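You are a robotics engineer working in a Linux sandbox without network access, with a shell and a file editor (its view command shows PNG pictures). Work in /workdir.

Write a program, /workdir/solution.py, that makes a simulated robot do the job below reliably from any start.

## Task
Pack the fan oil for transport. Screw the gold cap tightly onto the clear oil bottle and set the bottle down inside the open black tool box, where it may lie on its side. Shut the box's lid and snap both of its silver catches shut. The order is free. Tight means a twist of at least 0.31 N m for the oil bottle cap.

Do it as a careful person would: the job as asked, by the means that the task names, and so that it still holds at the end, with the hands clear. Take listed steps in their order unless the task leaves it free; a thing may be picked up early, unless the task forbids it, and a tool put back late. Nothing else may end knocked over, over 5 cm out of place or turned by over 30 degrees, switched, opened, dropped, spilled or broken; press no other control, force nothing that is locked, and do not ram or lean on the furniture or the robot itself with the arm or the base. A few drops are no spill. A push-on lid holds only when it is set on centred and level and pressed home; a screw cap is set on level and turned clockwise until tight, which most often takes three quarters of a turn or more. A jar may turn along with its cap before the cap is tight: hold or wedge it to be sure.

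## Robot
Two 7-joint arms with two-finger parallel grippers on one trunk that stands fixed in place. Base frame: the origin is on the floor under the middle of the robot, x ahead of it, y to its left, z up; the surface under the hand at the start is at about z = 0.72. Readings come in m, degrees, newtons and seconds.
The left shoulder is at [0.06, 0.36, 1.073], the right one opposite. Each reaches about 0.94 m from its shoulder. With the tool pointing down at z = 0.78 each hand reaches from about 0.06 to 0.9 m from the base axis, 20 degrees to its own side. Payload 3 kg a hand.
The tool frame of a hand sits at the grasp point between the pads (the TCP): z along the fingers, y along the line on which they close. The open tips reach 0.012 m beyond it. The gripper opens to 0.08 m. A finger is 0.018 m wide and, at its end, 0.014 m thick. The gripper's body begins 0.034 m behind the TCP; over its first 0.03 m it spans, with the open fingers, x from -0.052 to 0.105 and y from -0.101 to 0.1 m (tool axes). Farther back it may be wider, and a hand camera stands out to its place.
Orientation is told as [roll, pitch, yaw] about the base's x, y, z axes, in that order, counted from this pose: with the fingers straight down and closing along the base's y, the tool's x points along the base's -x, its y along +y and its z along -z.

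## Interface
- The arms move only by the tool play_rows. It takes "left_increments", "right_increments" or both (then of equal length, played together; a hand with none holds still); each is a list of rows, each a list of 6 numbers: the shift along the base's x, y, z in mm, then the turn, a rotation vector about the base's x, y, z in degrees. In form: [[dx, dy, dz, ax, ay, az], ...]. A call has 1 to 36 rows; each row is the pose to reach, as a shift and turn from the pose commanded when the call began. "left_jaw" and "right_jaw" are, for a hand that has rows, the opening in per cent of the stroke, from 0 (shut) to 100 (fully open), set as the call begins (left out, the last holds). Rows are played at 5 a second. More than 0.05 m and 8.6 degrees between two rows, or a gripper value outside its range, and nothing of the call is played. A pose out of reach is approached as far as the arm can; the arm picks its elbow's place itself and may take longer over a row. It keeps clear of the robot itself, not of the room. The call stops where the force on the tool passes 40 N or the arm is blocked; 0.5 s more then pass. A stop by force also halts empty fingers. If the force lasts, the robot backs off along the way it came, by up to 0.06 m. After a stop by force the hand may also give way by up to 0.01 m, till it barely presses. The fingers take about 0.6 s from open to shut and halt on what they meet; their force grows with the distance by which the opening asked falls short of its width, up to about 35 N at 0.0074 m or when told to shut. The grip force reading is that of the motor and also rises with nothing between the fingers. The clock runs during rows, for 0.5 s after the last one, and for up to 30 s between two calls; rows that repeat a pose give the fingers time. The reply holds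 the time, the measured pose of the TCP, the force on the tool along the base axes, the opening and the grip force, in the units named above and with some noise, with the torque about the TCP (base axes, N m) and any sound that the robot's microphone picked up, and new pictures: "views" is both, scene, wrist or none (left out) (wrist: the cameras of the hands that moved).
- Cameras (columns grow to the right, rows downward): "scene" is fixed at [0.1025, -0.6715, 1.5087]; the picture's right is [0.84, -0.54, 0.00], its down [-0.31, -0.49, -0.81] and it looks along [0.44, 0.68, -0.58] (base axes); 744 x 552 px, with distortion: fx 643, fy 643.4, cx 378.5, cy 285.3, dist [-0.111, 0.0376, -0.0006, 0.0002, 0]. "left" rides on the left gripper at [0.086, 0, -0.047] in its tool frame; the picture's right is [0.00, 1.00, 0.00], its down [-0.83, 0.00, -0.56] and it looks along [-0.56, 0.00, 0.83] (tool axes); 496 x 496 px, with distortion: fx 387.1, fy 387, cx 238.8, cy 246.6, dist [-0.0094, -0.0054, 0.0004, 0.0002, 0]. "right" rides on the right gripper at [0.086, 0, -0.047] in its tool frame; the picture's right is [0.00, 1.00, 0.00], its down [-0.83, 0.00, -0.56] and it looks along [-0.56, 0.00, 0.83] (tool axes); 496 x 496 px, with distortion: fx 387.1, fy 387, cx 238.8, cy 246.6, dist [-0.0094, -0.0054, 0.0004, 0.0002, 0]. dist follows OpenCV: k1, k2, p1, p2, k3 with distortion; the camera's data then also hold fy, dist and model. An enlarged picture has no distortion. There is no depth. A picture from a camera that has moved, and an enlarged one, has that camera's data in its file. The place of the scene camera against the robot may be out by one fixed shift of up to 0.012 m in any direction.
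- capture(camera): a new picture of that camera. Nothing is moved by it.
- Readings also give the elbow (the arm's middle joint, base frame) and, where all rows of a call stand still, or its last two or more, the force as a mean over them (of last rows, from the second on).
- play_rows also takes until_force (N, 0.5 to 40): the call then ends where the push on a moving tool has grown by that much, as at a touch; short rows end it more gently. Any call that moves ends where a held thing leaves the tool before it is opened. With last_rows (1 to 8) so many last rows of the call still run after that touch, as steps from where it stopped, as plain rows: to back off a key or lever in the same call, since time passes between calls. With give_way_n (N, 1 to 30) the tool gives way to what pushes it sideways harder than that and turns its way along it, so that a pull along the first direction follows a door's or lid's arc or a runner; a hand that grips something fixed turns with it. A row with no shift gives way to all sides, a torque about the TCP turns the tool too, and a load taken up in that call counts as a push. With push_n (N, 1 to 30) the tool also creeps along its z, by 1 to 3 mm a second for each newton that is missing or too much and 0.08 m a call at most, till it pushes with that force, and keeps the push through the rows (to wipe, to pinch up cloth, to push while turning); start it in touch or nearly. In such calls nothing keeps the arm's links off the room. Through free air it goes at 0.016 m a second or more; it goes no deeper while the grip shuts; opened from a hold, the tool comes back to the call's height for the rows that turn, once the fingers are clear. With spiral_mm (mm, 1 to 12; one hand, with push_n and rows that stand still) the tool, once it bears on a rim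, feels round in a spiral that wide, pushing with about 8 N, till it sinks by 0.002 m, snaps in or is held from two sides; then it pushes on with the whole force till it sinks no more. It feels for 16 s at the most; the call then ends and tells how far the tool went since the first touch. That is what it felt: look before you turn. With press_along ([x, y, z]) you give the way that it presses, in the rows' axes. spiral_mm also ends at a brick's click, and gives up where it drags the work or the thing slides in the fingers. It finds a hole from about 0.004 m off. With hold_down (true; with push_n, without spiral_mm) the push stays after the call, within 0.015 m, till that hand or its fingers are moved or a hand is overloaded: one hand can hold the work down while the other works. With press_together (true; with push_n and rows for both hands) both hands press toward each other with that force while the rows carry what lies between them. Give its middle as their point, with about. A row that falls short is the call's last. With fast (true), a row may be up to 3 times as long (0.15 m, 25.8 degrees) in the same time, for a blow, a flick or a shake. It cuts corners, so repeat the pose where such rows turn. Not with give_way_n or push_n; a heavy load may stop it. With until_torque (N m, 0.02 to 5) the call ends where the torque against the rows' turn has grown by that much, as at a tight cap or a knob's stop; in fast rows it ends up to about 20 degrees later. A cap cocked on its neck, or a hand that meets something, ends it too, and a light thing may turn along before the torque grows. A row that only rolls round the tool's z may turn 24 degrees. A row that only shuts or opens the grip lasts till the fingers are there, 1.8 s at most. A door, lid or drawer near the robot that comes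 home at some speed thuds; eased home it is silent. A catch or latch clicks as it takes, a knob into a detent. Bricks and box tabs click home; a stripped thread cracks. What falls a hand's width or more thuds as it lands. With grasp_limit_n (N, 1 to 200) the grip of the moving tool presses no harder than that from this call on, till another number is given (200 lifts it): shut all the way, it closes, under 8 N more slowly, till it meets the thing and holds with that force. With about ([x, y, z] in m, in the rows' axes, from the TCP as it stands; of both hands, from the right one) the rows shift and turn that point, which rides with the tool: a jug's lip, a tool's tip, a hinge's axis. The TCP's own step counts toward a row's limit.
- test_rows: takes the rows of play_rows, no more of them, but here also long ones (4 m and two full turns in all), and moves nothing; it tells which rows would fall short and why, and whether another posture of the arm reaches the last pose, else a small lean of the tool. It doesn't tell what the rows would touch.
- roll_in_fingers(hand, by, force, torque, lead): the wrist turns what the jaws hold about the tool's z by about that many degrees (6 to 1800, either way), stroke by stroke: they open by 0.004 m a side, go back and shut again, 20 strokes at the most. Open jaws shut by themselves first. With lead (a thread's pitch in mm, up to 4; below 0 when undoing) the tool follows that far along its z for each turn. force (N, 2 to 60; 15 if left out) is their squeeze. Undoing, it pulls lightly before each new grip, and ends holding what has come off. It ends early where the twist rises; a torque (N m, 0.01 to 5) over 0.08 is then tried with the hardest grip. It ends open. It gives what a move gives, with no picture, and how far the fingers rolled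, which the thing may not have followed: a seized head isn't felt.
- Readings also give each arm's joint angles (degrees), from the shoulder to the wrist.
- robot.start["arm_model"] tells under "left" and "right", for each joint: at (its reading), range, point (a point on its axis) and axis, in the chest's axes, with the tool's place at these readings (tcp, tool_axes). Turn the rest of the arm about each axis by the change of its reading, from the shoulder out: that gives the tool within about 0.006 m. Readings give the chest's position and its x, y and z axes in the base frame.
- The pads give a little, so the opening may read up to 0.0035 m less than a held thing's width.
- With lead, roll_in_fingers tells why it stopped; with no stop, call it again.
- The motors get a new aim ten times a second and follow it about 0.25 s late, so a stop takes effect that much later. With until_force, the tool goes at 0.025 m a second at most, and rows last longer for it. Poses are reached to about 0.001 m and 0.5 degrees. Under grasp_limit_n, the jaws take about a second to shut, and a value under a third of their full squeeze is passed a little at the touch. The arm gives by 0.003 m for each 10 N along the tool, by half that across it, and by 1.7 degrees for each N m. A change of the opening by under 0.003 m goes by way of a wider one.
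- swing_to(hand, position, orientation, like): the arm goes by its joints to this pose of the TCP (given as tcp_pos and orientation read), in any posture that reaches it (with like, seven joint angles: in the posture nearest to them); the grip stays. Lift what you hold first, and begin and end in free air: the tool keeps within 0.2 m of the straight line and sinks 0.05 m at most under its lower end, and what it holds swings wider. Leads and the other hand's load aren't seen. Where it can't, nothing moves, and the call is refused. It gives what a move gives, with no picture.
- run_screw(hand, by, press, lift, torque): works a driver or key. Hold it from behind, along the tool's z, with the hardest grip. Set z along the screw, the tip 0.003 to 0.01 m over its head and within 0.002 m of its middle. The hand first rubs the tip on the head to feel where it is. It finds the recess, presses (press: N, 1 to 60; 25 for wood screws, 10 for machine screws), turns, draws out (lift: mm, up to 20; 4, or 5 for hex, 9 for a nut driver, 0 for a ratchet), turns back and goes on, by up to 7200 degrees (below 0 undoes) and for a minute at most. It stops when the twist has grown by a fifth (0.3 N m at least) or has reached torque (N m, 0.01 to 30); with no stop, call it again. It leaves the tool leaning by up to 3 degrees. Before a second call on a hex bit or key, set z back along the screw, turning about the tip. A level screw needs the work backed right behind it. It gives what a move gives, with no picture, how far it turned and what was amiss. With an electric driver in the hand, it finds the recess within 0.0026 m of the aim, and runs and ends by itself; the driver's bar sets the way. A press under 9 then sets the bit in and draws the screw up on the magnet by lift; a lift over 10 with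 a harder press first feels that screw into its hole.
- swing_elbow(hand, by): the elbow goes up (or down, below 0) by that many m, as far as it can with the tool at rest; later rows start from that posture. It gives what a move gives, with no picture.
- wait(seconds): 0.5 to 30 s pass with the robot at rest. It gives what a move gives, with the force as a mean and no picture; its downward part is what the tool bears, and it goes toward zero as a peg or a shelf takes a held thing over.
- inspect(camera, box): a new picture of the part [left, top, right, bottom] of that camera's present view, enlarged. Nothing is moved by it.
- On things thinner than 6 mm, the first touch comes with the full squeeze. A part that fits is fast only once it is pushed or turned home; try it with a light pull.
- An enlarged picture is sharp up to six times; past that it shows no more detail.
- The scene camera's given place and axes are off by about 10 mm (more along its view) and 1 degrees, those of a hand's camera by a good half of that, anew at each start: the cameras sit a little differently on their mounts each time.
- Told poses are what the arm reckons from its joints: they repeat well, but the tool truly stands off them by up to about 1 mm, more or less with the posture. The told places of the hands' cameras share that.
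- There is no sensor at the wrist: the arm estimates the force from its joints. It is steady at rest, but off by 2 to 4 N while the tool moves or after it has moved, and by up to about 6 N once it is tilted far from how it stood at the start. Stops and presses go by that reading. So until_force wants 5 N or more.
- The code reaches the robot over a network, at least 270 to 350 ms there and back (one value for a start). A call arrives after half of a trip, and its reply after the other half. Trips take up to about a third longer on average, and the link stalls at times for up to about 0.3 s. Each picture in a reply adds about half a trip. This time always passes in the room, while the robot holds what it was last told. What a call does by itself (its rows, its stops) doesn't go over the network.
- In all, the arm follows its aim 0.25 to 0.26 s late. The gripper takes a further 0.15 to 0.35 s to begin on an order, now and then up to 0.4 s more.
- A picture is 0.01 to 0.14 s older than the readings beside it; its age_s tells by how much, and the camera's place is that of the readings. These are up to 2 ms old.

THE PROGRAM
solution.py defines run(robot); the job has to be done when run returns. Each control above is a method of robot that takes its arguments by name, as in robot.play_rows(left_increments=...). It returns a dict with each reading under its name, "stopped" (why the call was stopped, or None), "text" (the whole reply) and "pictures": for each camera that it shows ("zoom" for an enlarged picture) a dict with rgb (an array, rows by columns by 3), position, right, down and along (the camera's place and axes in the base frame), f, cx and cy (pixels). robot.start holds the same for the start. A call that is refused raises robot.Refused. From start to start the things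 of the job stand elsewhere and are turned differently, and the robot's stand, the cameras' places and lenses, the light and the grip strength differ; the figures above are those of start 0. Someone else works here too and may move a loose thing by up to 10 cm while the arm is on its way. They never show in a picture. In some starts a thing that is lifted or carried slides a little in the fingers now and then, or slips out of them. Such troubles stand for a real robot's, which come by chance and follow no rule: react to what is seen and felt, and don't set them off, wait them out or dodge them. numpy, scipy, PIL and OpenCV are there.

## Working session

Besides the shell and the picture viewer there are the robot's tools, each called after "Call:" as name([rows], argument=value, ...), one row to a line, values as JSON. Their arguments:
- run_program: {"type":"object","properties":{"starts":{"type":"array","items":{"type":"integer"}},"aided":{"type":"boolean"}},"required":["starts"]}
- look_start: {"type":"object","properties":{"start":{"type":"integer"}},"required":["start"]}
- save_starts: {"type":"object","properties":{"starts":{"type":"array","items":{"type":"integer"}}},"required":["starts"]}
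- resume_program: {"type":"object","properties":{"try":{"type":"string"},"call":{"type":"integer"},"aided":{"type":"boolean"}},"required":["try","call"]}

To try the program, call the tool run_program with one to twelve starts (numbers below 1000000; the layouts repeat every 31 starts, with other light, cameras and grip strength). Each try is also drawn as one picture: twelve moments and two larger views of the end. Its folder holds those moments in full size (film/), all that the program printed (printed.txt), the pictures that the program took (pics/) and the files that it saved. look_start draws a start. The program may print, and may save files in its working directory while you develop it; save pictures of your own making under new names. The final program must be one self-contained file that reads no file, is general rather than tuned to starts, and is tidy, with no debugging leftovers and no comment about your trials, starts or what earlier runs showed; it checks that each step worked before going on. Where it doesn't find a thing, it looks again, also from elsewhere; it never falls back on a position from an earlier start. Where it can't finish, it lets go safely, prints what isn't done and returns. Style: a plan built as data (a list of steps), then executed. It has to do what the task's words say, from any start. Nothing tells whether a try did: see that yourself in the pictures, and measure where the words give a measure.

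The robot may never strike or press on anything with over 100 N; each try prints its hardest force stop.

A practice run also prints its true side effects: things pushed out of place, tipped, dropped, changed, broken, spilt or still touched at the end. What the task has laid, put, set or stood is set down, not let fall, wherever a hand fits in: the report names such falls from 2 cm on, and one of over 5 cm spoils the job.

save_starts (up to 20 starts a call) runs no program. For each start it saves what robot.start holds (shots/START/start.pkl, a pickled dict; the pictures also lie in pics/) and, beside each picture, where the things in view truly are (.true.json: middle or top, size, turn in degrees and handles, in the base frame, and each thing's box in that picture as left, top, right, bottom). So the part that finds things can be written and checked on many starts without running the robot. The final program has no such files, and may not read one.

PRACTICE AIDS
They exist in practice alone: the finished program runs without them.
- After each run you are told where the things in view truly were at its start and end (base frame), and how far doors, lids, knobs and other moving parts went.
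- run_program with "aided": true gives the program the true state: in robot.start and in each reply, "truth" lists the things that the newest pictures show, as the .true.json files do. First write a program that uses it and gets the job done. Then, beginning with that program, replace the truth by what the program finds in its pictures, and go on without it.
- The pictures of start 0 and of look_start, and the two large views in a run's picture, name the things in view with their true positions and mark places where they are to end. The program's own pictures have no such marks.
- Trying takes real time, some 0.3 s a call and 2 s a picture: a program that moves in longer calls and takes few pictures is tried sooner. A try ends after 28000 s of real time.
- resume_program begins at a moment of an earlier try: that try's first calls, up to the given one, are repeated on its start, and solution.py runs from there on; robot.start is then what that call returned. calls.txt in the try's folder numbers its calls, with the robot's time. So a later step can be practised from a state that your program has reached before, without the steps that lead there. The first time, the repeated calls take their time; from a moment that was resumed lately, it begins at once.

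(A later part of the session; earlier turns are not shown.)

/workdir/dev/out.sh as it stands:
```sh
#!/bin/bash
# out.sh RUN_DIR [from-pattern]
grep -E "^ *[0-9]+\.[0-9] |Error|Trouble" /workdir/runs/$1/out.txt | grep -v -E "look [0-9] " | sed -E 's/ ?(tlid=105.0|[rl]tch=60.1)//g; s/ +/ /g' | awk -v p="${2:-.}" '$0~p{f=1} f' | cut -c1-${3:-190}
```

Call:
run_program(starts=[24,0], aided=true)

```text
start 24: the program ran to its end; ended at 402 s after 213 calls; force stops 0; side effects: none; picture: runs/015_start24/film.png
truly, at the start (base frame, m): oil bottle middle [0.615, 0.101, 0.786], turned 82.0 degrees; tool box top [0.621, -0.263, 0.724], turned -77.0 degrees; tool box lid middle [0.791, -0.223, 0.938], turned to 105.0 degrees (shut 0.0, open 105.0); right tool box catch middle [0.522, -0.401, 0.828], turned to 60.1 degrees (shut 0.0, open 100.0); left tool box catch middle [0.471, -0.183, 0.828], turned to 60.1 degrees (shut 0.0, open 100.0)
truly, at the end (base frame, m): oil bottle middle [0.551, -0.248, 0.79], turned 2.0 degrees; tool box lid middle [0.619, -0.263, 0.887], turned to -0.0 degrees (shut 0.0, open 105.0); right tool box catch middle [0.535, -0.397, 0.843], turned to 0.1 degrees (shut 0.0, open 100.0); left tool box catch middle [0.484, -0.179, 0.843], turned to 0.1 degrees (shut 0.0, open 100.0)
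truly, parts that move: tool box lid turns from 0 (shut) to 105 (open) degrees: 105 at the start, -0 to 105 on the way, -0 at the end; right tool box catch turns from 0 (shut) to 100 (open) degrees: 60.1 at the start, 0.1 to 60.3 on the way, 0.1 at the end; left tool box catch turns from 0 (shut) to 100 (open) degrees: 60.1 at the start, 0.1 to 60.3 on the way, 0.1 at the end; left table drawer slides from 0 (shut) to 300 (open) mm: 0 at the start, 0 to 0 on the way, 0 at the end; rim ring clip turns from 0 (shut) to 80 (open) degrees: 80 at the start, 80 to 80 on the way, 80 at the end; right table drawer slides from 0 (shut) to 300 (open) mm: 0 at the start, 0 to 0 on the way, 0 at the end

start 0: the program ran to its end; ended at 315 s after 210 calls; force stops 0; side effects: oil bottle/cap is still touched; picture: runs/015_start0/film.png
truly, at the start (base frame, m): oil bottle middle [0.566, 0.371, 0.786], turned -131.0 degrees; tool box top [0.593, -0.162, 0.724], turned -82.0 degrees; tool box lid middle [0.766, -0.136, 0.938], turned to 105.0 degrees (shut 0.0, open 105.0); right tool box catch middle [0.483, -0.292, 0.828], turned to 60.1 degrees (shut 0.0, open 100.0); left tool box catch middle [0.45, -0.07, 0.828], turned to 60.1 degrees (shut 0.0, open 100.0)
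truly, at the end (base frame, m): oil bottle middle [0.581, 0.169, 0.914], turned 176.0 degrees; tool box top [0.593, -0.162, 0.724], turned -82.0 degrees; tool box lid middle [0.766, -0.136, 0.938], turned to 105.0 degrees (shut 0.0, open 105.0); right tool box catch middle [0.483, -0.292, 0.828], turned to 60.1 degrees (shut 0.0, open 100.0); left tool box catch middle [0.45, -0.07, 0.828], turned to 60.1 degrees (shut 0.0, open 100.0); oil bottle cap middle [0.581, 0.169, 0.972], turned -161.0 degrees; steel parts dish middle [0.78, 0.12, 0.733], turned -90.0 degrees; masking tape middle [0.577, -0.053, 0.736], turned 98.0 degrees; spinner nut middle [0.8, 0.22, 0.733], turned -90.0 degrees; grease brush middle [0.734, 0.35, 0.724], turned -90.0 degrees; guard nut middle [0.82, 0.31, 0.728], turned -90.0 degrees; left table drawer middle [0.612, 0.257, 0.611], slid to 0.0 (shut 0.0, open 0.3); tool box middle [0.592, -0.162, 0.781], turned -82.0 degrees; small oil cup middle [0.77, 0.45, 0.734], turned -90.0 degrees
truly, parts that move: tool box lid turns from 0 (shut) to 105 (open) degrees: 105 at the start, 105 to 105 on the way, 105 at the end; right tool box catch turns from 0 (shut) to 100 (open) degrees: 60.1 at the start, 60.1 to 60.1 on the way, 60.1 at the end; left tool box catch turns from 0 (shut) to 100 (open) degrees: 60.1 at the start, 60.1 to 60.1 on the way, 60.1 at the end; left table drawer slides from 0 (shut) to 300 (open) mm: 0 at the start, 0 to 0 on the way, 0 at the end; rim ring clip turns from 0 (shut) to 80 (open) degrees: 80 at the start, 80 to 80 on the way, 80 at the end
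FAILED in tighten the cap Trouble('the left arm has no clear way')
```

```bash
cd /workdir; dev/out.sh 015_start24 "pick up the cap" 150
```

```text
 43.5 STEP pick up the cap
 61.2 look 10 call 33 l [0.5679 0.2181 0.8022] 0.0481 bottle[0.615, 0.101, 0.786]y82.0t0 le cap[0.57, 0.22, 0.732]y-90.0t0 
 61.2 spot cap [0.571 0.2193] 1 0.8889
 66.4 look 11 call 35 l [0.5683 0.2184 0.802 ] 0.0481 bottle[0.615, 0.101, 0.786]y82.0t0 le cap[0.57, 0.22, 0.732]y-90.0t0 
 66.4 spot cap [0.5693 0.22 ] 1 0.8889
 66.4 bias [0.0007 0.0007] [0.57 0.2193 0.732 ]
 80.1 take [-0.0004 0.0003 0.0006] 0.024
 80.1 look 12 call 45 l [0.5696 0.2196 0.7381] 0.024 bottle[0.615, 0.101, 0.786]y82.0t0 le cap[0.57, 0.219, 0.733]y-90.0t0 
 80.1 held cap [-0.0063 0.0006 0.0053 -3.4856] 0.5
 82.1 STEP set the cap on the bottle
 89.3 look 13 call 50 l [0.6155 0.1 0.9009] 0.024 bottle[0.615, 0.101, 0.786]y82.0t0 le cap[0.615, 0.1, 0.896]y-90.0t0 
 89.3 spot ring [0.6 0.105 0. ] [0.6141 0.1014] 1 0.74
 94.5 look 14 call 52 l [0.6153 0.1 0.8996] 0.024 bottle[0.615, 0.101, 0.786]y82.0t0 le cap[0.615, 0.1, 0.895]y140.0t0 
 94.5 spot ring [0.6091 0.1014 0. ] [0.617 0.1002] 1 0.6821
 94.5 bias [0.0016 0.0005] [0.6153 0.1002 0.83 ]
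 98.4 look 15 call 55 l [0.6157 0.1006 0.8984] 0.024 bottle[0.615, 0.101, 0.786]y82.0t0 le cap[0.615, 0.1, 0.894]y150.0t0 
 98.4 held cap [ 0.0009 0.0019 -0.0017 -1.6642] 0.8049
 104.0 ! 58 row 10 (left hand): the force on the tool changed by as much as 
 104.0 seat [0. 0. 0.] [-0. 0.0005 -0.0013] [-0.9,0.9,0.8]
 107.0 STEP screw the cap down
 111.0 look 16 call 63 l [0.615 0.0999 0.915 ] 0.0478 bottle[0.615, 0.101, 0.786]y82.0t0 le cap[0.615, 0.101, 0.847]y150.0t0 
 111.0 spot cap [0.6146 0.0996] 1 1
 116.2 look 17 call 65 l [0.6154 0.1001 0.9149] 0.0478 bottle[0.615, 0.101, 0.786]y82.0t0 le cap[0.615, 0.101, 0.847]y150.0t0 
 116.2 spot cap [0.6161 0.1009] 1 0.9524
 116.2 bias [-0.0008 0.0007] [0.615 0.1006 0.845 ]
 134.1 take [-0.0001 0.0002 -0.0001] 0.024
 139.2 stroke -140 [ 0.0007 -0.0003 -0.0015] [-0.5,0,7.8] [0.12,-0.01,-0.11]
 144.2 stroke -140 [-0. -0.0005 -0.003 ] [-0.9,-1.3,9.3] [0.02,0.01,0.06]
 145.3 look 18 call 78 l [0.615 0.1005 0.8501] 0.024 bottle[0.614, 0.101, 0.786]y45.0t0 le cap[0.614, 0.101, 0.845]y-130.0t0 
 147.8 look 19 call 80 l [0.6149 0.1006 0.8501] 0.0481 bottle[0.614, 0.101, 0.786]y45.0t0 le cap[0.614, 0.101, 0.845]y-130.0t0 
 149.8 STEP bring the bottle near the right hand
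 149.8 STEP pick up the bottle
 163.9 ! posture off 86 5.991 [ 39. 46. 1. 34. -1. 107. -5.] [37.1,46.7,7.1,33.9,-5,106.9,-3.6]
 168.4 look 20 call 90 r [0.6147 0.1006 0.915 ] 0.0799 bottle[0.614, 0.101, 0.786]y45.0t0 le cap[0.614, 0.101, 0.845]y-130.0t0 
 168.4 spot cap [0.6146 0.102 ] 1 1
 173.6 look 21 call 92 r [0.6156 0.1011 0.9146] 0.0799 bottle[0.614, 0.101, 0.786]y45.0t0 le cap[0.614, 0.101, 0.845]y-130.0t0 
 173.6 spot cap [0.6136 0.1014] 1 0.9853
 173.6 bias [-0.0006 0.0001] [0.6142 0.1015 0.845 ]
 183.8 take [ 0.0001 -0.0003 0. ] 0.024
 183.8 look 22 call 99 r [0.6143 0.1012 0.8505] 0.024 bottle[0.615, 0.101, 0.787]y45.0t0 le cap[0.615, 0.101, 0.845]y-130.0t0 
 185.7 look 23 call 101 r [0.614 0.1016 0.9103] 0.024 bottle[0.614, 0.101, 0.847]y45.0t1 le cap[0.614, 0.102, 0.905]y-130.0t1 
 185.7 STEP tighten the cap
 185.7 tighten plans [0.7787,0.9349,0.9681,1.009,0.9815,1.041]
 197.9 look 24 call 106 l [0.5856 0.208 0.8996] 0.0799 bottle[0.615, 0.101, 0.914]y45.0t0 le cap[0.615, 0.101, 0.972]y-130.0t0 
 197.9 look 25 call 107 r [0.6143 0.1012 0.9776] 0.024 bottle[0.615, 0.101, 0.914]y45.0t0 le cap[0.615, 0.101, 0.972]y-130.0t0 
 204.3 twist 0 0 0.6 39.5 0.024 bottle[0.614, 0.101, 0.914]y45.0t1 le cap[0.615, 0.102, 0.973]y-130.0t1 
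 206.4 twist 6 0.2 0.46 40.2 0.024 bottle[0.614, 0.1, 0.914]y44.0t0 le cap[0.614, 0.101, 0.972]y-136.0t0 
 208.5 twist 12 0.38 0.23 39.7 0.024 bottle[0.614, 0.101, 0.914]y44.0t1 le cap[0.615, 0.101, 0.972]y-142.0t1 
 210.7 twist 18 0.39 0.03 40.1 0.024 bottle[0.614, 0.101, 0.914]y44.0t1 le cap[0.615, 0.101, 0.972]y-148.0t0 
 212.8 twist 24 0.52 -0.18 40.4 0.024 bottle[0.614, 0.1, 0.914]y43.0t1 le cap[0.615, 0.101, 0.973]y-154.0t0 
 214.9 twist 30 0.49 -0.13 40.6 0.024 bottle[0.614, 0.101, 0.914]y43.0t1 le cap[0.614, 0.101, 0.972]y-160.0t0 
 217.0 twist 36 0.53 0.07 40 0.024 bottle[0.614, 0.101, 0.914]y43.0t1 le cap[0.614, 0.102, 0.972]y-159.0t0 
 219.2 twist 42 0.61 -0.11 39.9 0.0238 bottle[0.614, 0.101, 0.914]y43.0t1 le cap[0.614, 0.101, 0.972]y-160.0t1 
 221.3 twist 48 0.44 -0.08 39.6 0.0238 bottle[0.615, 0.1, 0.914]y37.0t1 le cap[0.615, 0.1, 0.972]y-165.0t0 
 223.4 twist 54 0.68 -0.09 39.8 0.0238 bottle[0.615, 0.1, 0.914]y35.0t1 le cap[0.614, 0.102, 0.972]y-167.0t1 
 225.5 twist 60 0.73 -0.06 40.3 0.024 bottle[0.614, 0.099, 0.915]y35.0t1 le cap[0.614, 0.1, 0.972]y-168.0t1 
 227.7 twist 66 0.56 0.01 39.9 0.024 bottle[0.615, 0.1, 0.914]y35.0t1 le cap[0.614, 0.101, 0.972]y-167.0t1 
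 229.9 twist 72 0.52 0.05 39.9 0.0238 bottle[0.614, 0.099, 0.914]y35.0t1 le cap[0.614, 0.101, 0.972]y-168.0t1 
 232.0 twist 78 0.8 -0.22 39.7 0.0238 bottle[0.614, 0.099, 0.914]y34.0t1 le cap[0.614, 0.1, 0.972]y-168.0t1 
 234.2 twist 84 0.65 0 39.9 0.024 bottle[0.614, 0.098, 0.914]y34.0t1 le cap[0.614, 0.1, 0.972]y-168.0t1 
 236.3 twist 90 0.65 0.1 39.8 0.024 bottle[0.614, 0.099, 0.914]y34.0t1 le cap[0.614, 0.1, 0.972]y-168.0t1 
 238.4 twist 96 0.59 0.11 40.5 0.024 bottle[0.614, 0.098, 0.914]y34.0t1 le cap[0.613, 0.099, 0.972]y-168.0t1 
 240.5 twist 102 0.64 0.01 39.9 0.0238 bottle[0.613, 0.098, 0.914]y34.0t1 le cap[0.613, 0.099, 0.972]y-168.0t1 
 242.6 twist 108 0.52 0.03 39.8 0.0238 bottle[0.613, 0.099, 0.914]y30.0t0 le cap[0.613, 0.1, 0.972]y-172.0t0 
 247.2 rest 0.04 0.53
 249.0 look 26 call 151 l [0.5873 0.2076 0.9 ] 0.0797 bottle[0.612, 0.099, 0.914]y32.0t0 le cap[0.612, 0.099, 0.972]y-170.0t0 
 255.2 STEP stand the bottle in the box
 261.7 ! posture off 156 5.641 [ 13. -3. 0. 132. 0. 51. -17.] [18.4,-2.8,-5.3,131.8,-0.3,50.8,-16.9]
 261.7 look 27 call 157 r [ 0.5528 -0.2455 1.0082] 0.0238 bottle[0.551, -0.247, 0.944]y3.0t0 le cap[0.551, -0.247, 1.002]y161.0t0 
 267.0 ! 159 row 10 (right hand): the force on the tool changed by as much as 
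 267.0 down [0.0002 0.0003 0.0001] stopped in row 10 (right hand): the force on the tool changed by as much as was asked; the commanded pose now lies 
 271.2 look 28 call 162 r [ 0.5532 -0.2462 0.9548] 0.0478 bottle[0.551, -0.248, 0.79]y2.0t0 le cap[0.551, -0.248, 0.848]y160.0t0 rtch=60.2 ltch=60.2
 271.2 stowed [-0.03 -0.062 0.004]
 271.2 STEP shut the lid
 275.3 ! posture off 163 9.721 [ 27. -5. -1. 103. -0. 81. 85.] [16.8,-4.8,7.9,103.3,0.7,81.4,84.7]
 275.3 look 29 call 164 r [ 0.5453 -0.1327 1.2122] 0.0478 bottle[0.551, -0.248, 0.79]y2.0t0 le cap[0.551, -0.248, 0.848]y160.0t0 rtch=60.2 ltch=60.2
 280.4 look 30 call 166 r [ 0.5454 -0.3906 1.2118] 0.0478 bottle[0.551, -0.248, 0.79]y2.0t0 le cap[0.551, -0.248, 0.848]y160.0t0 rtch=60.2 ltch=60.2
 280.4 box Box(0.6201,-0.2614,283.0,105.0) 0.7839 4267 1663
 280.4 hands [[left,0.2581]]
 303.5 look 31 call 172 l [0.7446 0.0248 1.0191] 0.0797 bottle[0.551, -0.248, 0.79]y2.0t0 le cap[0.551, -0.248, 0.848]y160.0t0 rtch=60.2 ltch=60.2
 311.3 look 32 call 175 l [ 0.5036 -0.0921 0.9068] 0.0799 bottle[0.551, -0.248, 0.79]y2.0t0 le cap[0.551, -0.248, 0.848]y160.0t0 tlid=6.9 rtch=60.2 lt
 314.5 ! 176 thud
 314.5 lid thud
 325.1 look 33 call 182 r [ 0.5457 -0.132 1.2119] 0.0478 bottle[0.551, -0.248, 0.79]y2.0t0 le cap[0.551, -0.248, 0.848]y160.0t0 tlid=-0.0 rtch=60.3 lt
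 330.1 look 34 call 184 r [ 0.5456 -0.3908 1.2118] 0.0478 bottle[0.551, -0.248, 0.79]y2.0t0 le cap[0.551, -0.248, 0.848]y160.0t0 tlid=-0.0 rtch=60.3 l
 330.1 box Box(0.6194,-0.2610,283.0,0) 0.904 734.2 -984.5
 330.1 STEP snap the first catch
 330.1 hands [[left,0.7808],[right,1.035]]
 345.7 ! posture off 188 7.072 [ 42. 1. -5. 108. -10. 68. 51.] [34.8,0.7,1.8,108.5,-10,68.3,50.6]
 348.9 look 35 call 191 l [ 0.4179 -0.192 0.8841] 0 bottle[0.551, -0.248, 0.79]y2.0t0 le cap[0.551, -0.248, 0.848]y160.0t0 tlid=-0.0 rtch=60.3 ltch=60
 357.3 ! 193 click
 357.3 catch click None
 357.3 look 36 call 194 l [ 0.4358 -0.1888 0.883 ] 0 bottle[0.551, -0.248, 0.79]y2.0t0 le cap[0.551, -0.248, 0.848]y160.0t0 tlid=-0.0 rtch=60.3 ltch=0
 357.3 STEP snap the second catch
 357.3 hands [[left,1.799],[right,1.007]]
 378.8 look 37 call 203 r [ 0.4688 -0.4106 0.8821] 0 bottle[0.551, -0.248, 0.79]y2.0t0 le cap[0.551, -0.248, 0.848]y160.0t0 tlid=-0.0 rtch=60.3 ltch=0
 386.9 ! 205 click
 386.9 catch click None
 386.9 look 38 call 206 r [ 0.486 -0.4067 0.8816] 0 bottle[0.551, -0.248, 0.79]y2.0t0 le cap[0.551, -0.248, 0.848]y160.0t0 tlid=-0.0 rtch=0.1 ltch=0.1
 386.9 STEP take the hands clear
 394.6 ! posture off 209 5.629 [ 9. 1. 3. 92. 14. 92. 71.] [3.1,0.9,8.2,92.4,14,91.4,71.3]
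 394.6 look 39 call 210 r [ 0.5859 -0.2033 1.2404] 0 bottle[0.551, -0.248, 0.79]y2.0t0 le cap[0.551, -0.248, 0.848]y160.0t0 tlid=-0.0 rtch=0.1 ltch=0.
 399.1 ! posture off 211 6.173 [ 8. 1. 1. 92. -12. 97. -51.] [1.9,0.7,7.4,91.7,-11.7,97.1,-51.1]
 399.1 look 40 call 212 r [ 0.5865 -0.3182 1.2397] 0 bottle[0.551, -0.248, 0.79]y2.0t0 le cap[0.551, -0.248, 0.848]y160.0t0 tlid=-0.0 rtch=0.1 ltch=0.
 399.1 box Box(0.6192,-0.2612,282.9,0) 0.8453 343.5 -1398
 402.0 END cpu 58.38
```

```bash
cd /workdir && ls && wc -l src/*.py && cat src/a_head.py
```

```text
build.sh
dev
pics
runs
shots
solution.py
src
start0
  238 src/a_head.py
  366 src/b_vision.py
  183 src/c_arms.py
   93 src/d_hand.py
   70 src/e_ways.py
  391 src/f_job.py
 1341 total
"""Pack the fan oil: cap the bottle, stand it in the tool box, shut the lid, snap the catches.

The left hand starts the cap on the standing bottle. The right hand lifts the bottle by its
cap and tightens it while the left hand holds the body, then stands it in the box. The lid is
lowered between open fingers and each catch is pushed up until it clicks.

Units are metres, degrees and newtons; places are in the base frame unless said otherwise.
"""
import itertools
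import warnings
from dataclasses import dataclass, replace
from functools import cache, cached_property, partial
from operator import itemgetter
from typing import Callable, NamedTuple

import cv2
import numpy as np
from scipy import ndimage
from scipy.optimize import least_squares
from scipy.spatial.transform import Rotation

# ---------------------------------------------------------------- sizes

HANDS = ("left", "right")
UP = np.array([0.0, 0.0, 1.0])
TABLE_Z = 0.72
TABLE_AREA = ((0.28, 1.0), (-0.65, 0.7))      # x and y between which things are looked for

JAW_STROKE = 0.08
TIP = 0.012                                   # the fingertips reach this far beyond the TCP
FINGER_HALF_WIDTH = 0.009

CAP_RADIUS, CAP_HEIGHT = 0.0123, 0.024
BOTTLE_RADIUS, BOTTLE_HEIGHT = 0.0195, 0.133
BOTTLE_PROFILE = ((0.0175, 0.0), (0.0195, 0.003), (0.0195, 0.098), (0.0175, 0.104))
RING_RADIUS, RING_HEIGHT = 0.0123, 0.110      # the gold ring at the foot of the neck
THREAD_HEIGHT = 0.1155                        # of the cap's rim where the thread begins
CAP_ON_BOTTLE = 0.125                         # the height of the cap's middle when it is screwed down
TIGHT_TORQUE = 0.31

BOX_HALF_LENGTH, BOX_HALF_WIDTH, BOX_HEIGHT = 0.2, 0.105, 0.123
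BOX_FLOOR = 0.004
LID_THICKNESS, LID_OPEN = 0.056, 105.0
CATCH_PLACES = (-0.112, 0.112)                # along the box's front
CATCH_PIVOT = (0.108, 0.103)                  # before the box's middle, above the table
CATCH_LENGTH, CATCH_HALF_WIDTH = 0.048, 0.023

# ---------------------------------------------------------------- geometry

FINGERS_DOWN = np.diag([-1.0, 1.0, -1.0])


class Pose(NamedTuple):
    """A place and three axes (the columns of R)."""
    p: np.ndarray
    R: np.ndarray

    def __matmul__(self, inner):
        """A pose that is given in this frame, in the base frame."""
        return Pose(self.to_base(inner.p), self.R @ inner.R)

    def rows(self, index):
        return Pose(self.p[index], self.R[index])

    def shifted(self, shift):
        return Pose(self.p + shift, self.R)

    def to_base(self, points):
        return self.p + np.asarray(points) @ self.R.T

    def from_base(self, points):
        return (np.asarray(points) - self.p) @ self.R


def unit(v):
    return v / np.maximum(np.linalg.norm(v, axis=-1, keepdims=True), 1e-12)


def turn(axis, degrees):
    return Rotation.from_rotvec(unit(np.asarray(axis, float)) * degrees, degrees=True).as_matrix()


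def turn_between(before, after):
    """The rotation vector, in degrees about the base axes, from one set of axes to another."""
    return Rotation.from_matrix(after @ before.swapaxes(-1, -2)).as_rotvec(degrees=True)


def heading(degrees):
    return turn(UP, degrees)[:, 0]


def bearing(v):
    return float(np.degrees(np.arctan2(v[1], v[0])))


def above(place, height):
    """The point at this height over a place on the table."""
    return np.array([place[0], place[1], TABLE_Z + height])


def pointing_down(yaw, lean=0.0):
    """Tool axes whose camera looks toward yaw; a lean swings the tips toward the camera."""
    return turn(UP, yaw) @ turn([0, 1, 0], lean) @ FINGERS_DOWN


def between(start, end, step, angle):
    """Poses evenly spread along the straight way from start (left out) to end."""
    shift, twist = end.p - start.p, turn_between(start.R, end.R)
    count = int(np.ceil(max(np.linalg.norm(shift, axis=-1).max() / step,
                            np.linalg.norm(twist, axis=-1).max() / angle, 1)))
    return [Pose(start.p + shift * t, Rotation.from_rotvec(twist * t, degrees=True).as_matrix() @ start.R)
            for t in np.arange(1, count + 1) / count]


def through(poses, step=0.02, angle=8.0):
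    """The way through these poses, without the first, in short steps."""
    return [pose for a, b in zip(poses, poses[1:]) for pose in between(a, b, step, angle)]


def revolved(profile, count=48):
    """Points on the surface of revolution about z with these (radius, height) pairs."""
    a = np.linspace(0, 2 * np.pi, count, endpoint=False)
    return np.vstack([np.c_[r * np.cos(a), r * np.sin(a), np.full(count, z)] for r, z in profile])


def grid(area, step):
    """The points of a level grid, as an array of rows (x) by columns (y) by 3, at z = 0."""
    x, y = np.meshgrid(*(np.arange(lo, hi + step / 2, step) for lo, hi in area), indexing="ij")
    return np.stack([x, y, np.zeros_like(x)], -1)


def around(place, reach):
    return [(middle - reach, middle + reach) for middle in place[:2]]


def best_of(points, score):
    index = np.unravel_index(np.argmax(score), score.shape)
    return points[index], float(score[index])


class Block(NamedTuple):
    """A solid cuboid between two corners of a frame, grown all round by a radius."""
    frame: Pose
    low: tuple
    high: tuple
    radius: float = 0.0

    def corners(self):
        ends = zip(np.array(self.low) - self.radius, np.array(self.high) + self.radius)
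        return self.frame.to_base(list(itertools.product(*ends)))

    def balls(self):
        """Rows of centre and radius of balls that fill the block."""
        sides = [np.linspace(low, high, int(np.ceil((high - low) / 0.025)) + 1)
                 for low, high in zip(self.low, self.high)]
        centres = self.frame.to_base(list(itertools.product(*sides)))
        return np.c_[centres, np.full(len(centres), self.radius)]

    def distance(self, points):
        local = self.frame.from_base(points)
        out = np.maximum(np.array(self.low) - local, local - np.array(self.high))
        return np.linalg.norm(np.maximum(out, 0), axis=-1) + np.minimum(out.max(-1), 0) - self.radius


def along(place, axis):
    """A frame at this place whose z is the axis."""
    return Pose(np.asarray(place, float), Rotation.align_vectors(unit(axis), UP)[0].as_matrix())


def capsule(start, end, radius):
    return Block(along(start, end - start), (0, 0, 0), (0, 0, np.linalg.norm(end - start)), radius)


@dataclass(frozen=True)
class ToolBox:
    """The box's frame has x along its length and y toward its hinge; the lid's is on the hinge."""
    x: float
    y: float
    yaw: float
    lid: float = LID_OPEN

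    @cached_property
    def frame(self):
        return Pose(above((self.x, self.y), 0), turn(UP, self.yaw))

    @cached_property
    def lid_frame(self):
        hinge = self.frame.to_base([0, BOX_HALF_WIDTH + 0.001, BOX_HEIGHT + 0.001])
        return Pose(hinge, self.frame.R @ turn([1, 0, 0], -self.lid))

    def catch_frame(self, place):
        """On a catch's pivot, with y pointing away from the box."""
        pivot = self.frame.to_base([place, -CATCH_PIVOT[0], CATCH_PIVOT[1]])
        return Pose(pivot, turn(UP, self.yaw + 180))

    def body_block(self):
        return Block(self.frame, (-BOX_HALF_LENGTH, -BOX_HALF_WIDTH, 0),
                     (BOX_HALF_LENGTH, BOX_HALF_WIDTH, BOX_HEIGHT))

    def wall_blocks(self):
        """The four walls, and the floor with the tools that lie on it."""
        x, y = BOX_HALF_LENGTH - 0.003, BOX_HALF_WIDTH - 0.003
        walls = [((-x, s * y, 0), (x, s * y, BOX_HEIGHT - 0.003)) for s in (-1, 1)]
        walls += [((s * x, -y, 0), (s * x, y, BOX_HEIGHT - 0.003)) for s in (-1, 1)]
        return [Block(self.frame, low, high, 0.003) for low, high in (*walls, ((-x, -y, 0), (x, y, 0.09)))]

    def lid_blocks(self):
        r, width = 0.008, 2 * BOX_HALF_WIDTH + 0.001
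        shell = Block(self.lid_frame, (r - BOX_HALF_LENGTH, r - width, r),
                      (BOX_HALF_LENGTH - r, -r, LID_THICKNESS - r), r)
        ledge = Block(self.lid_frame, (-0.135, -width - 0.006, 0), (0.135, -width, 0.02))
        handle = Block(self.lid_frame, (-0.08, -0.12, 0.05), (0.08, -0.092, 0.087))
        return [shell, ledge, handle]

    def catch_blocks(self):
        return [Block(self.catch_frame(place), (-CATCH_HALF_WIDTH, 0, -0.008),
                      (CATCH_HALF_WIDTH, CATCH_LENGTH, 0.024)) for place in CATCH_PLACES]

    def blocks(self):
        return [*self.wall_blocks(), *self.lid_blocks(), *self.catch_blocks()]

    def hulls(self):
        """Two sets of points whose convex hulls are the dark of the box's opening and of its lid."""
        return [self.frame.to_base(OPENING_POINTS), self.lid_frame.to_base(LID_POINTS)]


def box_shell(profile, corner=0.013):
    """Points round the box's plan whose corners have these (radius, height) pairs."""
    middles = np.array([[sx * (BOX_HALF_LENGTH - corner), sy * (BOX_HALF_WIDTH - corner), 0]
                        for sx in (-1, 1) for sy in (-1, 1)])
    return (middles[:, None] + revolved(profile, 8)).reshape(-1, 3)


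OPENING_POINTS = box_shell(((0.01, BOX_HEIGHT - 0.001),))
LID_POINTS = box_shell(((0.01, 0.001), (0.01, LID_THICKNESS - 0.01), (0.007, LID_THICKNESS - 0.004),
                        (0.001, LID_THICKNESS - 0.001))) - [0, BOX_HALF_WIDTH + 0.001, 0]
```

```bash
cd /workdir && cat src/c_arms.py src/d_hand.py
```

```text
# ---------------------------------------------------------------- where the arms fit

ORIGIN = Pose(np.zeros(3), np.eye(3))
TABLE = Block(ORIGIN, (0.25, -2, 0), (2, 2, TABLE_Z))
SMALL_THINGS = Block(ORIGIN, (0.25, -2, 0), (2, 2, TABLE_Z + 0.04))
FIXTURES = [Block(ORIGIN, (-2, -2, 0), (2, -0.8, 3)),                       # beyond the work space
            Block(ORIGIN, (-0.1, -0.42, 0), (0.14, 0.42, 0.74), 0.02),      # the trunk
            Block(ORIGIN, (0.06, 0.36, 0.7), (0.06, 0.36, 1.05), 0.11),     # the shoulders
            Block(ORIGIN, (0.06, -0.36, 0.7), (0.06, -0.36, 1.05), 0.11)]
GRIPPER = [Block(ORIGIN, (-0.012, -0.094, -0.064), (0.012, 0.094, -0.042), 0.008),
           Block(ORIGIN, (-0.01, -0.08, -0.082), (0.01, 0.08, -0.082), 0.022),
           Block(ORIGIN, (-0.046, -0.016, -0.09), (-0.03, 0.016, -0.044), 0.006),
           Block(ORIGIN, (0.076, -0.012, -0.068), (0.104, 0.012, -0.045), 0.011),   # the camera
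           Block(ORIGIN, (0.04, 0, -0.085), (0.085, 0, -0.085), 0.022),
           Block(ORIGIN, (0, -0.06, -0.135), (0, 0.06, -0.135), 0.03),
           Block(ORIGIN, (0, 0, -0.245), (0, 0, -0.125), 0.047)]


def fingers(opening):
    blocks = []
    for (low, high, thick), side in itertools.product(((-0.01, 0.01, 0.012), (-0.032, -0.02, 0.022)), (-1, 1)):
        inner, outer = sorted((side * (opening / 2 + 0.002), side * (opening / 2 + thick)))
        blocks.append(Block(ORIGIN, (-0.007, inner, low), (0.007, outer, high), 0.002))
    return blocks


def carried(blocks, tool):
    """Blocks of the tool's frame, in the base frame."""
    return [block._replace(frame=tool @ block.frame) for block in blocks]


def clearance(room, centres, radii):
    """The least gap between the blocks of a room and each set of balls."""
    return np.min([(block.distance(centres) - radii).min(-1) for block in room], axis=0)


def tool_clearance(room, tools, parts):
    balls = np.vstack([part.balls() for part in parts])
    return clearance(room, tools.p[:, None] + balls[:, :3] @ tools.R.swapaxes(1, 2), balls[:, 3])


class Option(NamedTuple):
    """One of several ways of the tool, all with as many poses, that would serve."""
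    way: list
    cost: float = 0.0


class Move(NamedTuple):
    """A chosen way, with the arm's postures at its beginning and its end."""
    way: list
    cost: float
    first: np.ndarray
    last: np.ndarray


class Arm:
    """One arm's kinematics. Postures are rows of seven joint angles, and tools are rows of poses."""

    def __init__(self, start, hand):
        model = start["arm_model"][hand]
        chest = Pose(np.array(start["chest position"]), np.array(start["chest axes"]).T)
        self.rest = np.array(model["at"])
        self.points = chest.to_base(model["point"])
        self.axes = unit(np.array(model["axis"]) @ chest.R.T)
        self.tool = chest @ Pose(np.array(model["tcp"]), np.array(model["tool_axes"]).T)
        self.sense = np.sign(self.axes[0][2])   # the two arms count their rolls opposite ways
        self.low, self.high = np.array(model["range"]).T + [[5], [-5]]
        self.low[3], self.high[5] = 34, 140     # neither a straight elbow nor a folded wrist

    def forward(self, postures):
        """The tools, and each joint's points and axes."""
        R, shift, points, axes = np.tile(np.eye(3), (len(postures), 1, 1)), 0.0, [], []
        for point, axis, angle in zip(self.points, self.axes, np.radians(postures - self.rest).T):
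            points.append(R @ point + shift)
            axes.append(R @ axis)
            R = R @ Rotation.from_rotvec(angle[:, None] * axis).as_matrix()
            shift = points[-1] - R @ point
        return Pose(R @ self.tool.p + shift, R @ self.tool.R), np.array(points), np.array(axes)

    def solve(self, goals, postures, rounds):
        """The postures that the least joint motion leads to, and which of them reach their goals."""
        for _ in range(rounds):
            tools, points, axes = self.forward(postures)
            miss = np.c_[goals.p - tools.p, 0.3 * np.radians(turn_between(tools.R, goals.R))]
            slope = np.concatenate([np.cross(axes, tools.p - points), 0.3 * axes], -1).swapaxes(0, 1)
            pull = np.linalg.solve(slope.swapaxes(1, 2) @ slope + 1e-4 * np.eye(6), miss[..., None])
            change = np.degrees(slope @ pull)[..., 0]
            change /= np.maximum(np.abs(change).max(1, keepdims=True) / 20, 1)
            postures = np.clip(postures + change, self.low, self.high)
        return postures, np.linalg.norm(miss, axis=1) < 0.001

    def seeds(self, place):
        """Postures from which to look for those that reach a place."""
        toward = self.sense * bearing(place - self.points[0])
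        return [[toward - 0.8 * swivel, 15, swivel, 110, forearm, 70, wrist]
                for swivel, forearm, wrist in itertools.product((0, -45, 45), (0, -80, 80), (-135, 45))]

    def links(self, postures):
        """The arm from its elbow to its wrist as capsules: two ends and a radius."""
        _, points, axes = self.forward(postures)
        elbow, wrist, to_elbow = points[3], points[4], -self.sense * axes[4]
        return [(points[2], (points[0] + 3 * points[2]) / 4, 0.065),
                (elbow - 0.05 * axes[3], elbow + 0.05 * axes[3], 0.07),
                (wrist, wrist + 0.36 * to_elbow, 0.062),
                (wrist + 0.08 * axes[5], wrist + 0.04 * axes[5] + 0.2 * to_elbow, 0.052),
                (wrist, points[6] - 0.107 * self.sense * axes[6], 0.052)]

    def link_clearance(self, room, postures):
        links = self.links(postures)
        centres = np.concatenate([np.linspace(a, b, 6, axis=1) for a, b, _ in links], axis=1)
        return clearance(room, centres, np.repeat([radius for _, _, radius in links], 6))

    def blocks(self, posture, parts):
        """The arm and the parts on its tool, for the other arm to keep clear of."""
        tools, _, _ = self.forward(posture[None])
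        return ([capsule(a[0], b[0], radius) for a, b, radius in self.links(posture[None])]
                + carried(parts, tools.rows(0)))

    def best_move(self, options, now, room, opening, handled=(), moving=None):
        """The option that the arm follows with most room and ease, or None.

        The fingers may touch what is handled; moving holds further blocks for each pose.
        """
        if not options:
            return None
        stages = []
        for index in range(len(options[0].way)):
            legs = [(option.way[max(index - 1, 0)], option.way[index]) for option in options]
            before, after = (Pose(*map(np.array, zip(*poses))) for poses in zip(*legs))
            blocks = room + moving[index] if moving else room
            stages += [(tools, blocks) for tools in between(before, after, 0.045, 12)]

        cost = np.array([option.cost for option in options], float)
        for parts, more, needed, liked in ((GRIPPER, handled, 0.005, 0.03), (fingers(opening), (), 0.002, 0.012)):
            gap = np.min([tool_clearance([*blocks, *more], tools, parts) for tools, blocks in stages], axis=0)
            cost += np.where(gap < needed, np.inf, ramp(gap, liked, 0) ** 2)
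        kept = np.flatnonzero(cost < np.inf)
        if not len(kept):
            return None

        seeds = np.array([self.seeds(options[index].way[0].p) for index in kept])
        kept = np.repeat(kept, seeds.shape[1])
        postures, _ = self.solve(stages[0][0].rows(kept), seeds.reshape(-1, 7), 20)
        first, strain = postures, np.zeros(len(kept))
        for tools, blocks in stages:
            postures, reached = self.solve(tools.rows(kept), postures, 3)
            gap = self.link_clearance(blocks, postures)
            margin = np.minimum(postures - self.low, self.high - postures).min(1)
            strain = np.maximum(strain, ramp(gap, 0.08, 0) ** 2 + ramp(margin, 25, 0) ** 2)
            good = reached & (gap > 0.015)
            kept, first, postures, strain = kept[good], first[good], postures[good], strain[good]
            if not len(kept):
                return None
        cost = cost[kept] + strain + np.abs(first[:, 2]) / 500 + np.abs(first - now).sum(1) / 2000
        best = np.argmin(cost)
        return Move(options[kept[best]].way, cost[best], first[best], postures[best])

    def route(self, start, goal, home, room, parts):
        """Postures from start to goal between which the joints can swing evenly, or None."""
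        def gaps(postures):
            tools, _, _ = self.forward(postures)
            return tools, np.minimum(tool_clearance(room, tools, parts), self.link_clearance(room, postures))

        ends, end_gaps = gaps(np.array([start, goal]))
        rises = np.array([0.06, 0.16, 0.3, 0.3, 0.16, 0.06])
        end = [0, 0, 0, 1, 1, 1]
        raised, _ = self.solve(ends.rows(end).shifted(rises[:, None] * UP), np.array([start, goal])[end], 20)
        stops = [start, *raised[:3], home, *raised[3:], goal]

        @cache
        def clear(a, b):
            tools, gap = gaps(np.linspace(stops[a], stops[b], int(np.abs(stops[b] - stops[a]).max() / 2) + 2))
            from_ends = np.linalg.norm(tools.p[:, None] - ends.p, axis=-1)
            return (gap > np.minimum((end_gaps - 0.003 + 0.1 * from_ends).min(1), 0.03)).all()

        for count in range(len(stops) - 1):
            for via in itertools.combinations(range(1, len(stops) - 1), count):
                order = (0, *via, len(stops) - 1)
                if all(clear(a, b) for a, b in zip(order, order[1:])):
                    return [stops[index] for index in order]
        return None


# ---------------------------------------------------------------- moving a hand

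class Trouble(Exception):
    """A step's check failed."""


def require(condition, otherwise):
    if not condition:
        raise Trouble(otherwise)


class Hand:
    """One arm with its gripper and camera."""

    def __init__(self, robot, name):
        self.robot, self.name, self.reply = robot, name, robot.start
        self.arm = Arm(robot.start, name)
        self.side = np.sign(self.arm.points[0][1])
        self.mount = np.zeros(6)
        self.load = []      # what it holds, as blocks in the tool's frame
        parked = Pose(np.array([0.42, 0.42 * self.side, 1.25]), pointing_down(0))
        self.home = self.arm.best_move([Option([parked])], self.posture, FIXTURES, JAW_STROKE).first

    @property
    def pose(self):
        return tool_pose(self.reply, self.name)

    @property
    def posture(self):
        return np.array(self.reply[f"{self.name}_joint angles"])

    @property
    def width(self):
        return self.reply[f"{self.name}_width"]

    @property
    def parts(self):
        return GRIPPER + fingers(self.width) + self.load

    def holds(self, radius):
        return -0.004 < self.width - 2 * radius < 0.002

    def look(self):
        picture = self.robot.capture(camera=self.name)["pictures"][self.name]
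        return View(picture, self.pose, self.width, self.mount)

    def plan(self, options, room, opening=None, **more):
        return self.arm.best_move(options, self.posture, room, self.width if opening is None else opening, **more)

    def play(self, way, step=0.025, angle=7.0, **settings):
        """Moves the tool through the poses. Tells whether it went all the way without a stop."""
        poses = through([self.pose, *way], step, angle)
        while poses:
            start, part, poses = self.pose, poses[:36], poses[36:]
            rows = [np.r_[1000 * (pose.p - start.p), turn_between(start.R, pose.R)].tolist() for pose in part]
            self.reply = self.robot.play_rows(**{f"{self.name}_increments": rows}, **settings)
            if self.reply["stopped"]:
                return False
        return True

    def go(self, *way, **settings):
        """Moves the tool through free air."""
        arrived = self.play(way, **settings) and np.linalg.norm(self.pose.p - way[-1].p) < 0.005
        require(arrived, f"the {self.name} hand fell short ({self.reply['stopped'] or 'out of reach'})")

    def settle(self, pose):
        """Moves the tool to a pose as exactly as it will go."""
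        for _ in range(4):
            self.go(pose)
            if np.linalg.norm((self.pose.p - pose.p)[:2]) < 0.0003:
                break

    def grip(self, opening):
        self.play([self.pose] * 2, **{f"{self.name}_jaw": 100 * opening / JAW_STROKE})
        if opening:
            self.load = []

    def travel(self, posture, room):
        """Swings the arm to a posture, round what is in the room."""
        route = self.arm.route(self.posture, posture, self.home, room, self.parts)
        require(route, f"the {self.name} arm has no clear way")
        for before, after in zip(route, route[1:]):
            swings = int(np.ceil(np.max(np.abs(after - before) / [35, 35, 35, 35, 60, 60, 150])))
            for like in np.linspace(before, after, swings + 1)[1:]:
                tool = self.arm.forward(like[None])[0].rows(0)
                with warnings.catch_warnings():
                    warnings.simplefilter("ignore")     # a level tool has more than one set of angles
                    angles = Rotation.from_matrix(tool.R @ FINGERS_DOWN).as_euler("xyz", degrees=True)
                self.reply = self.robot.swing_to(hand=self.name, position=tool.p.tolist(),
                                                 orientation=angles.tolist(), like=like.tolist())
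                require(not self.reply["stopped"], f"the {self.name} arm was stopped on its way")
```

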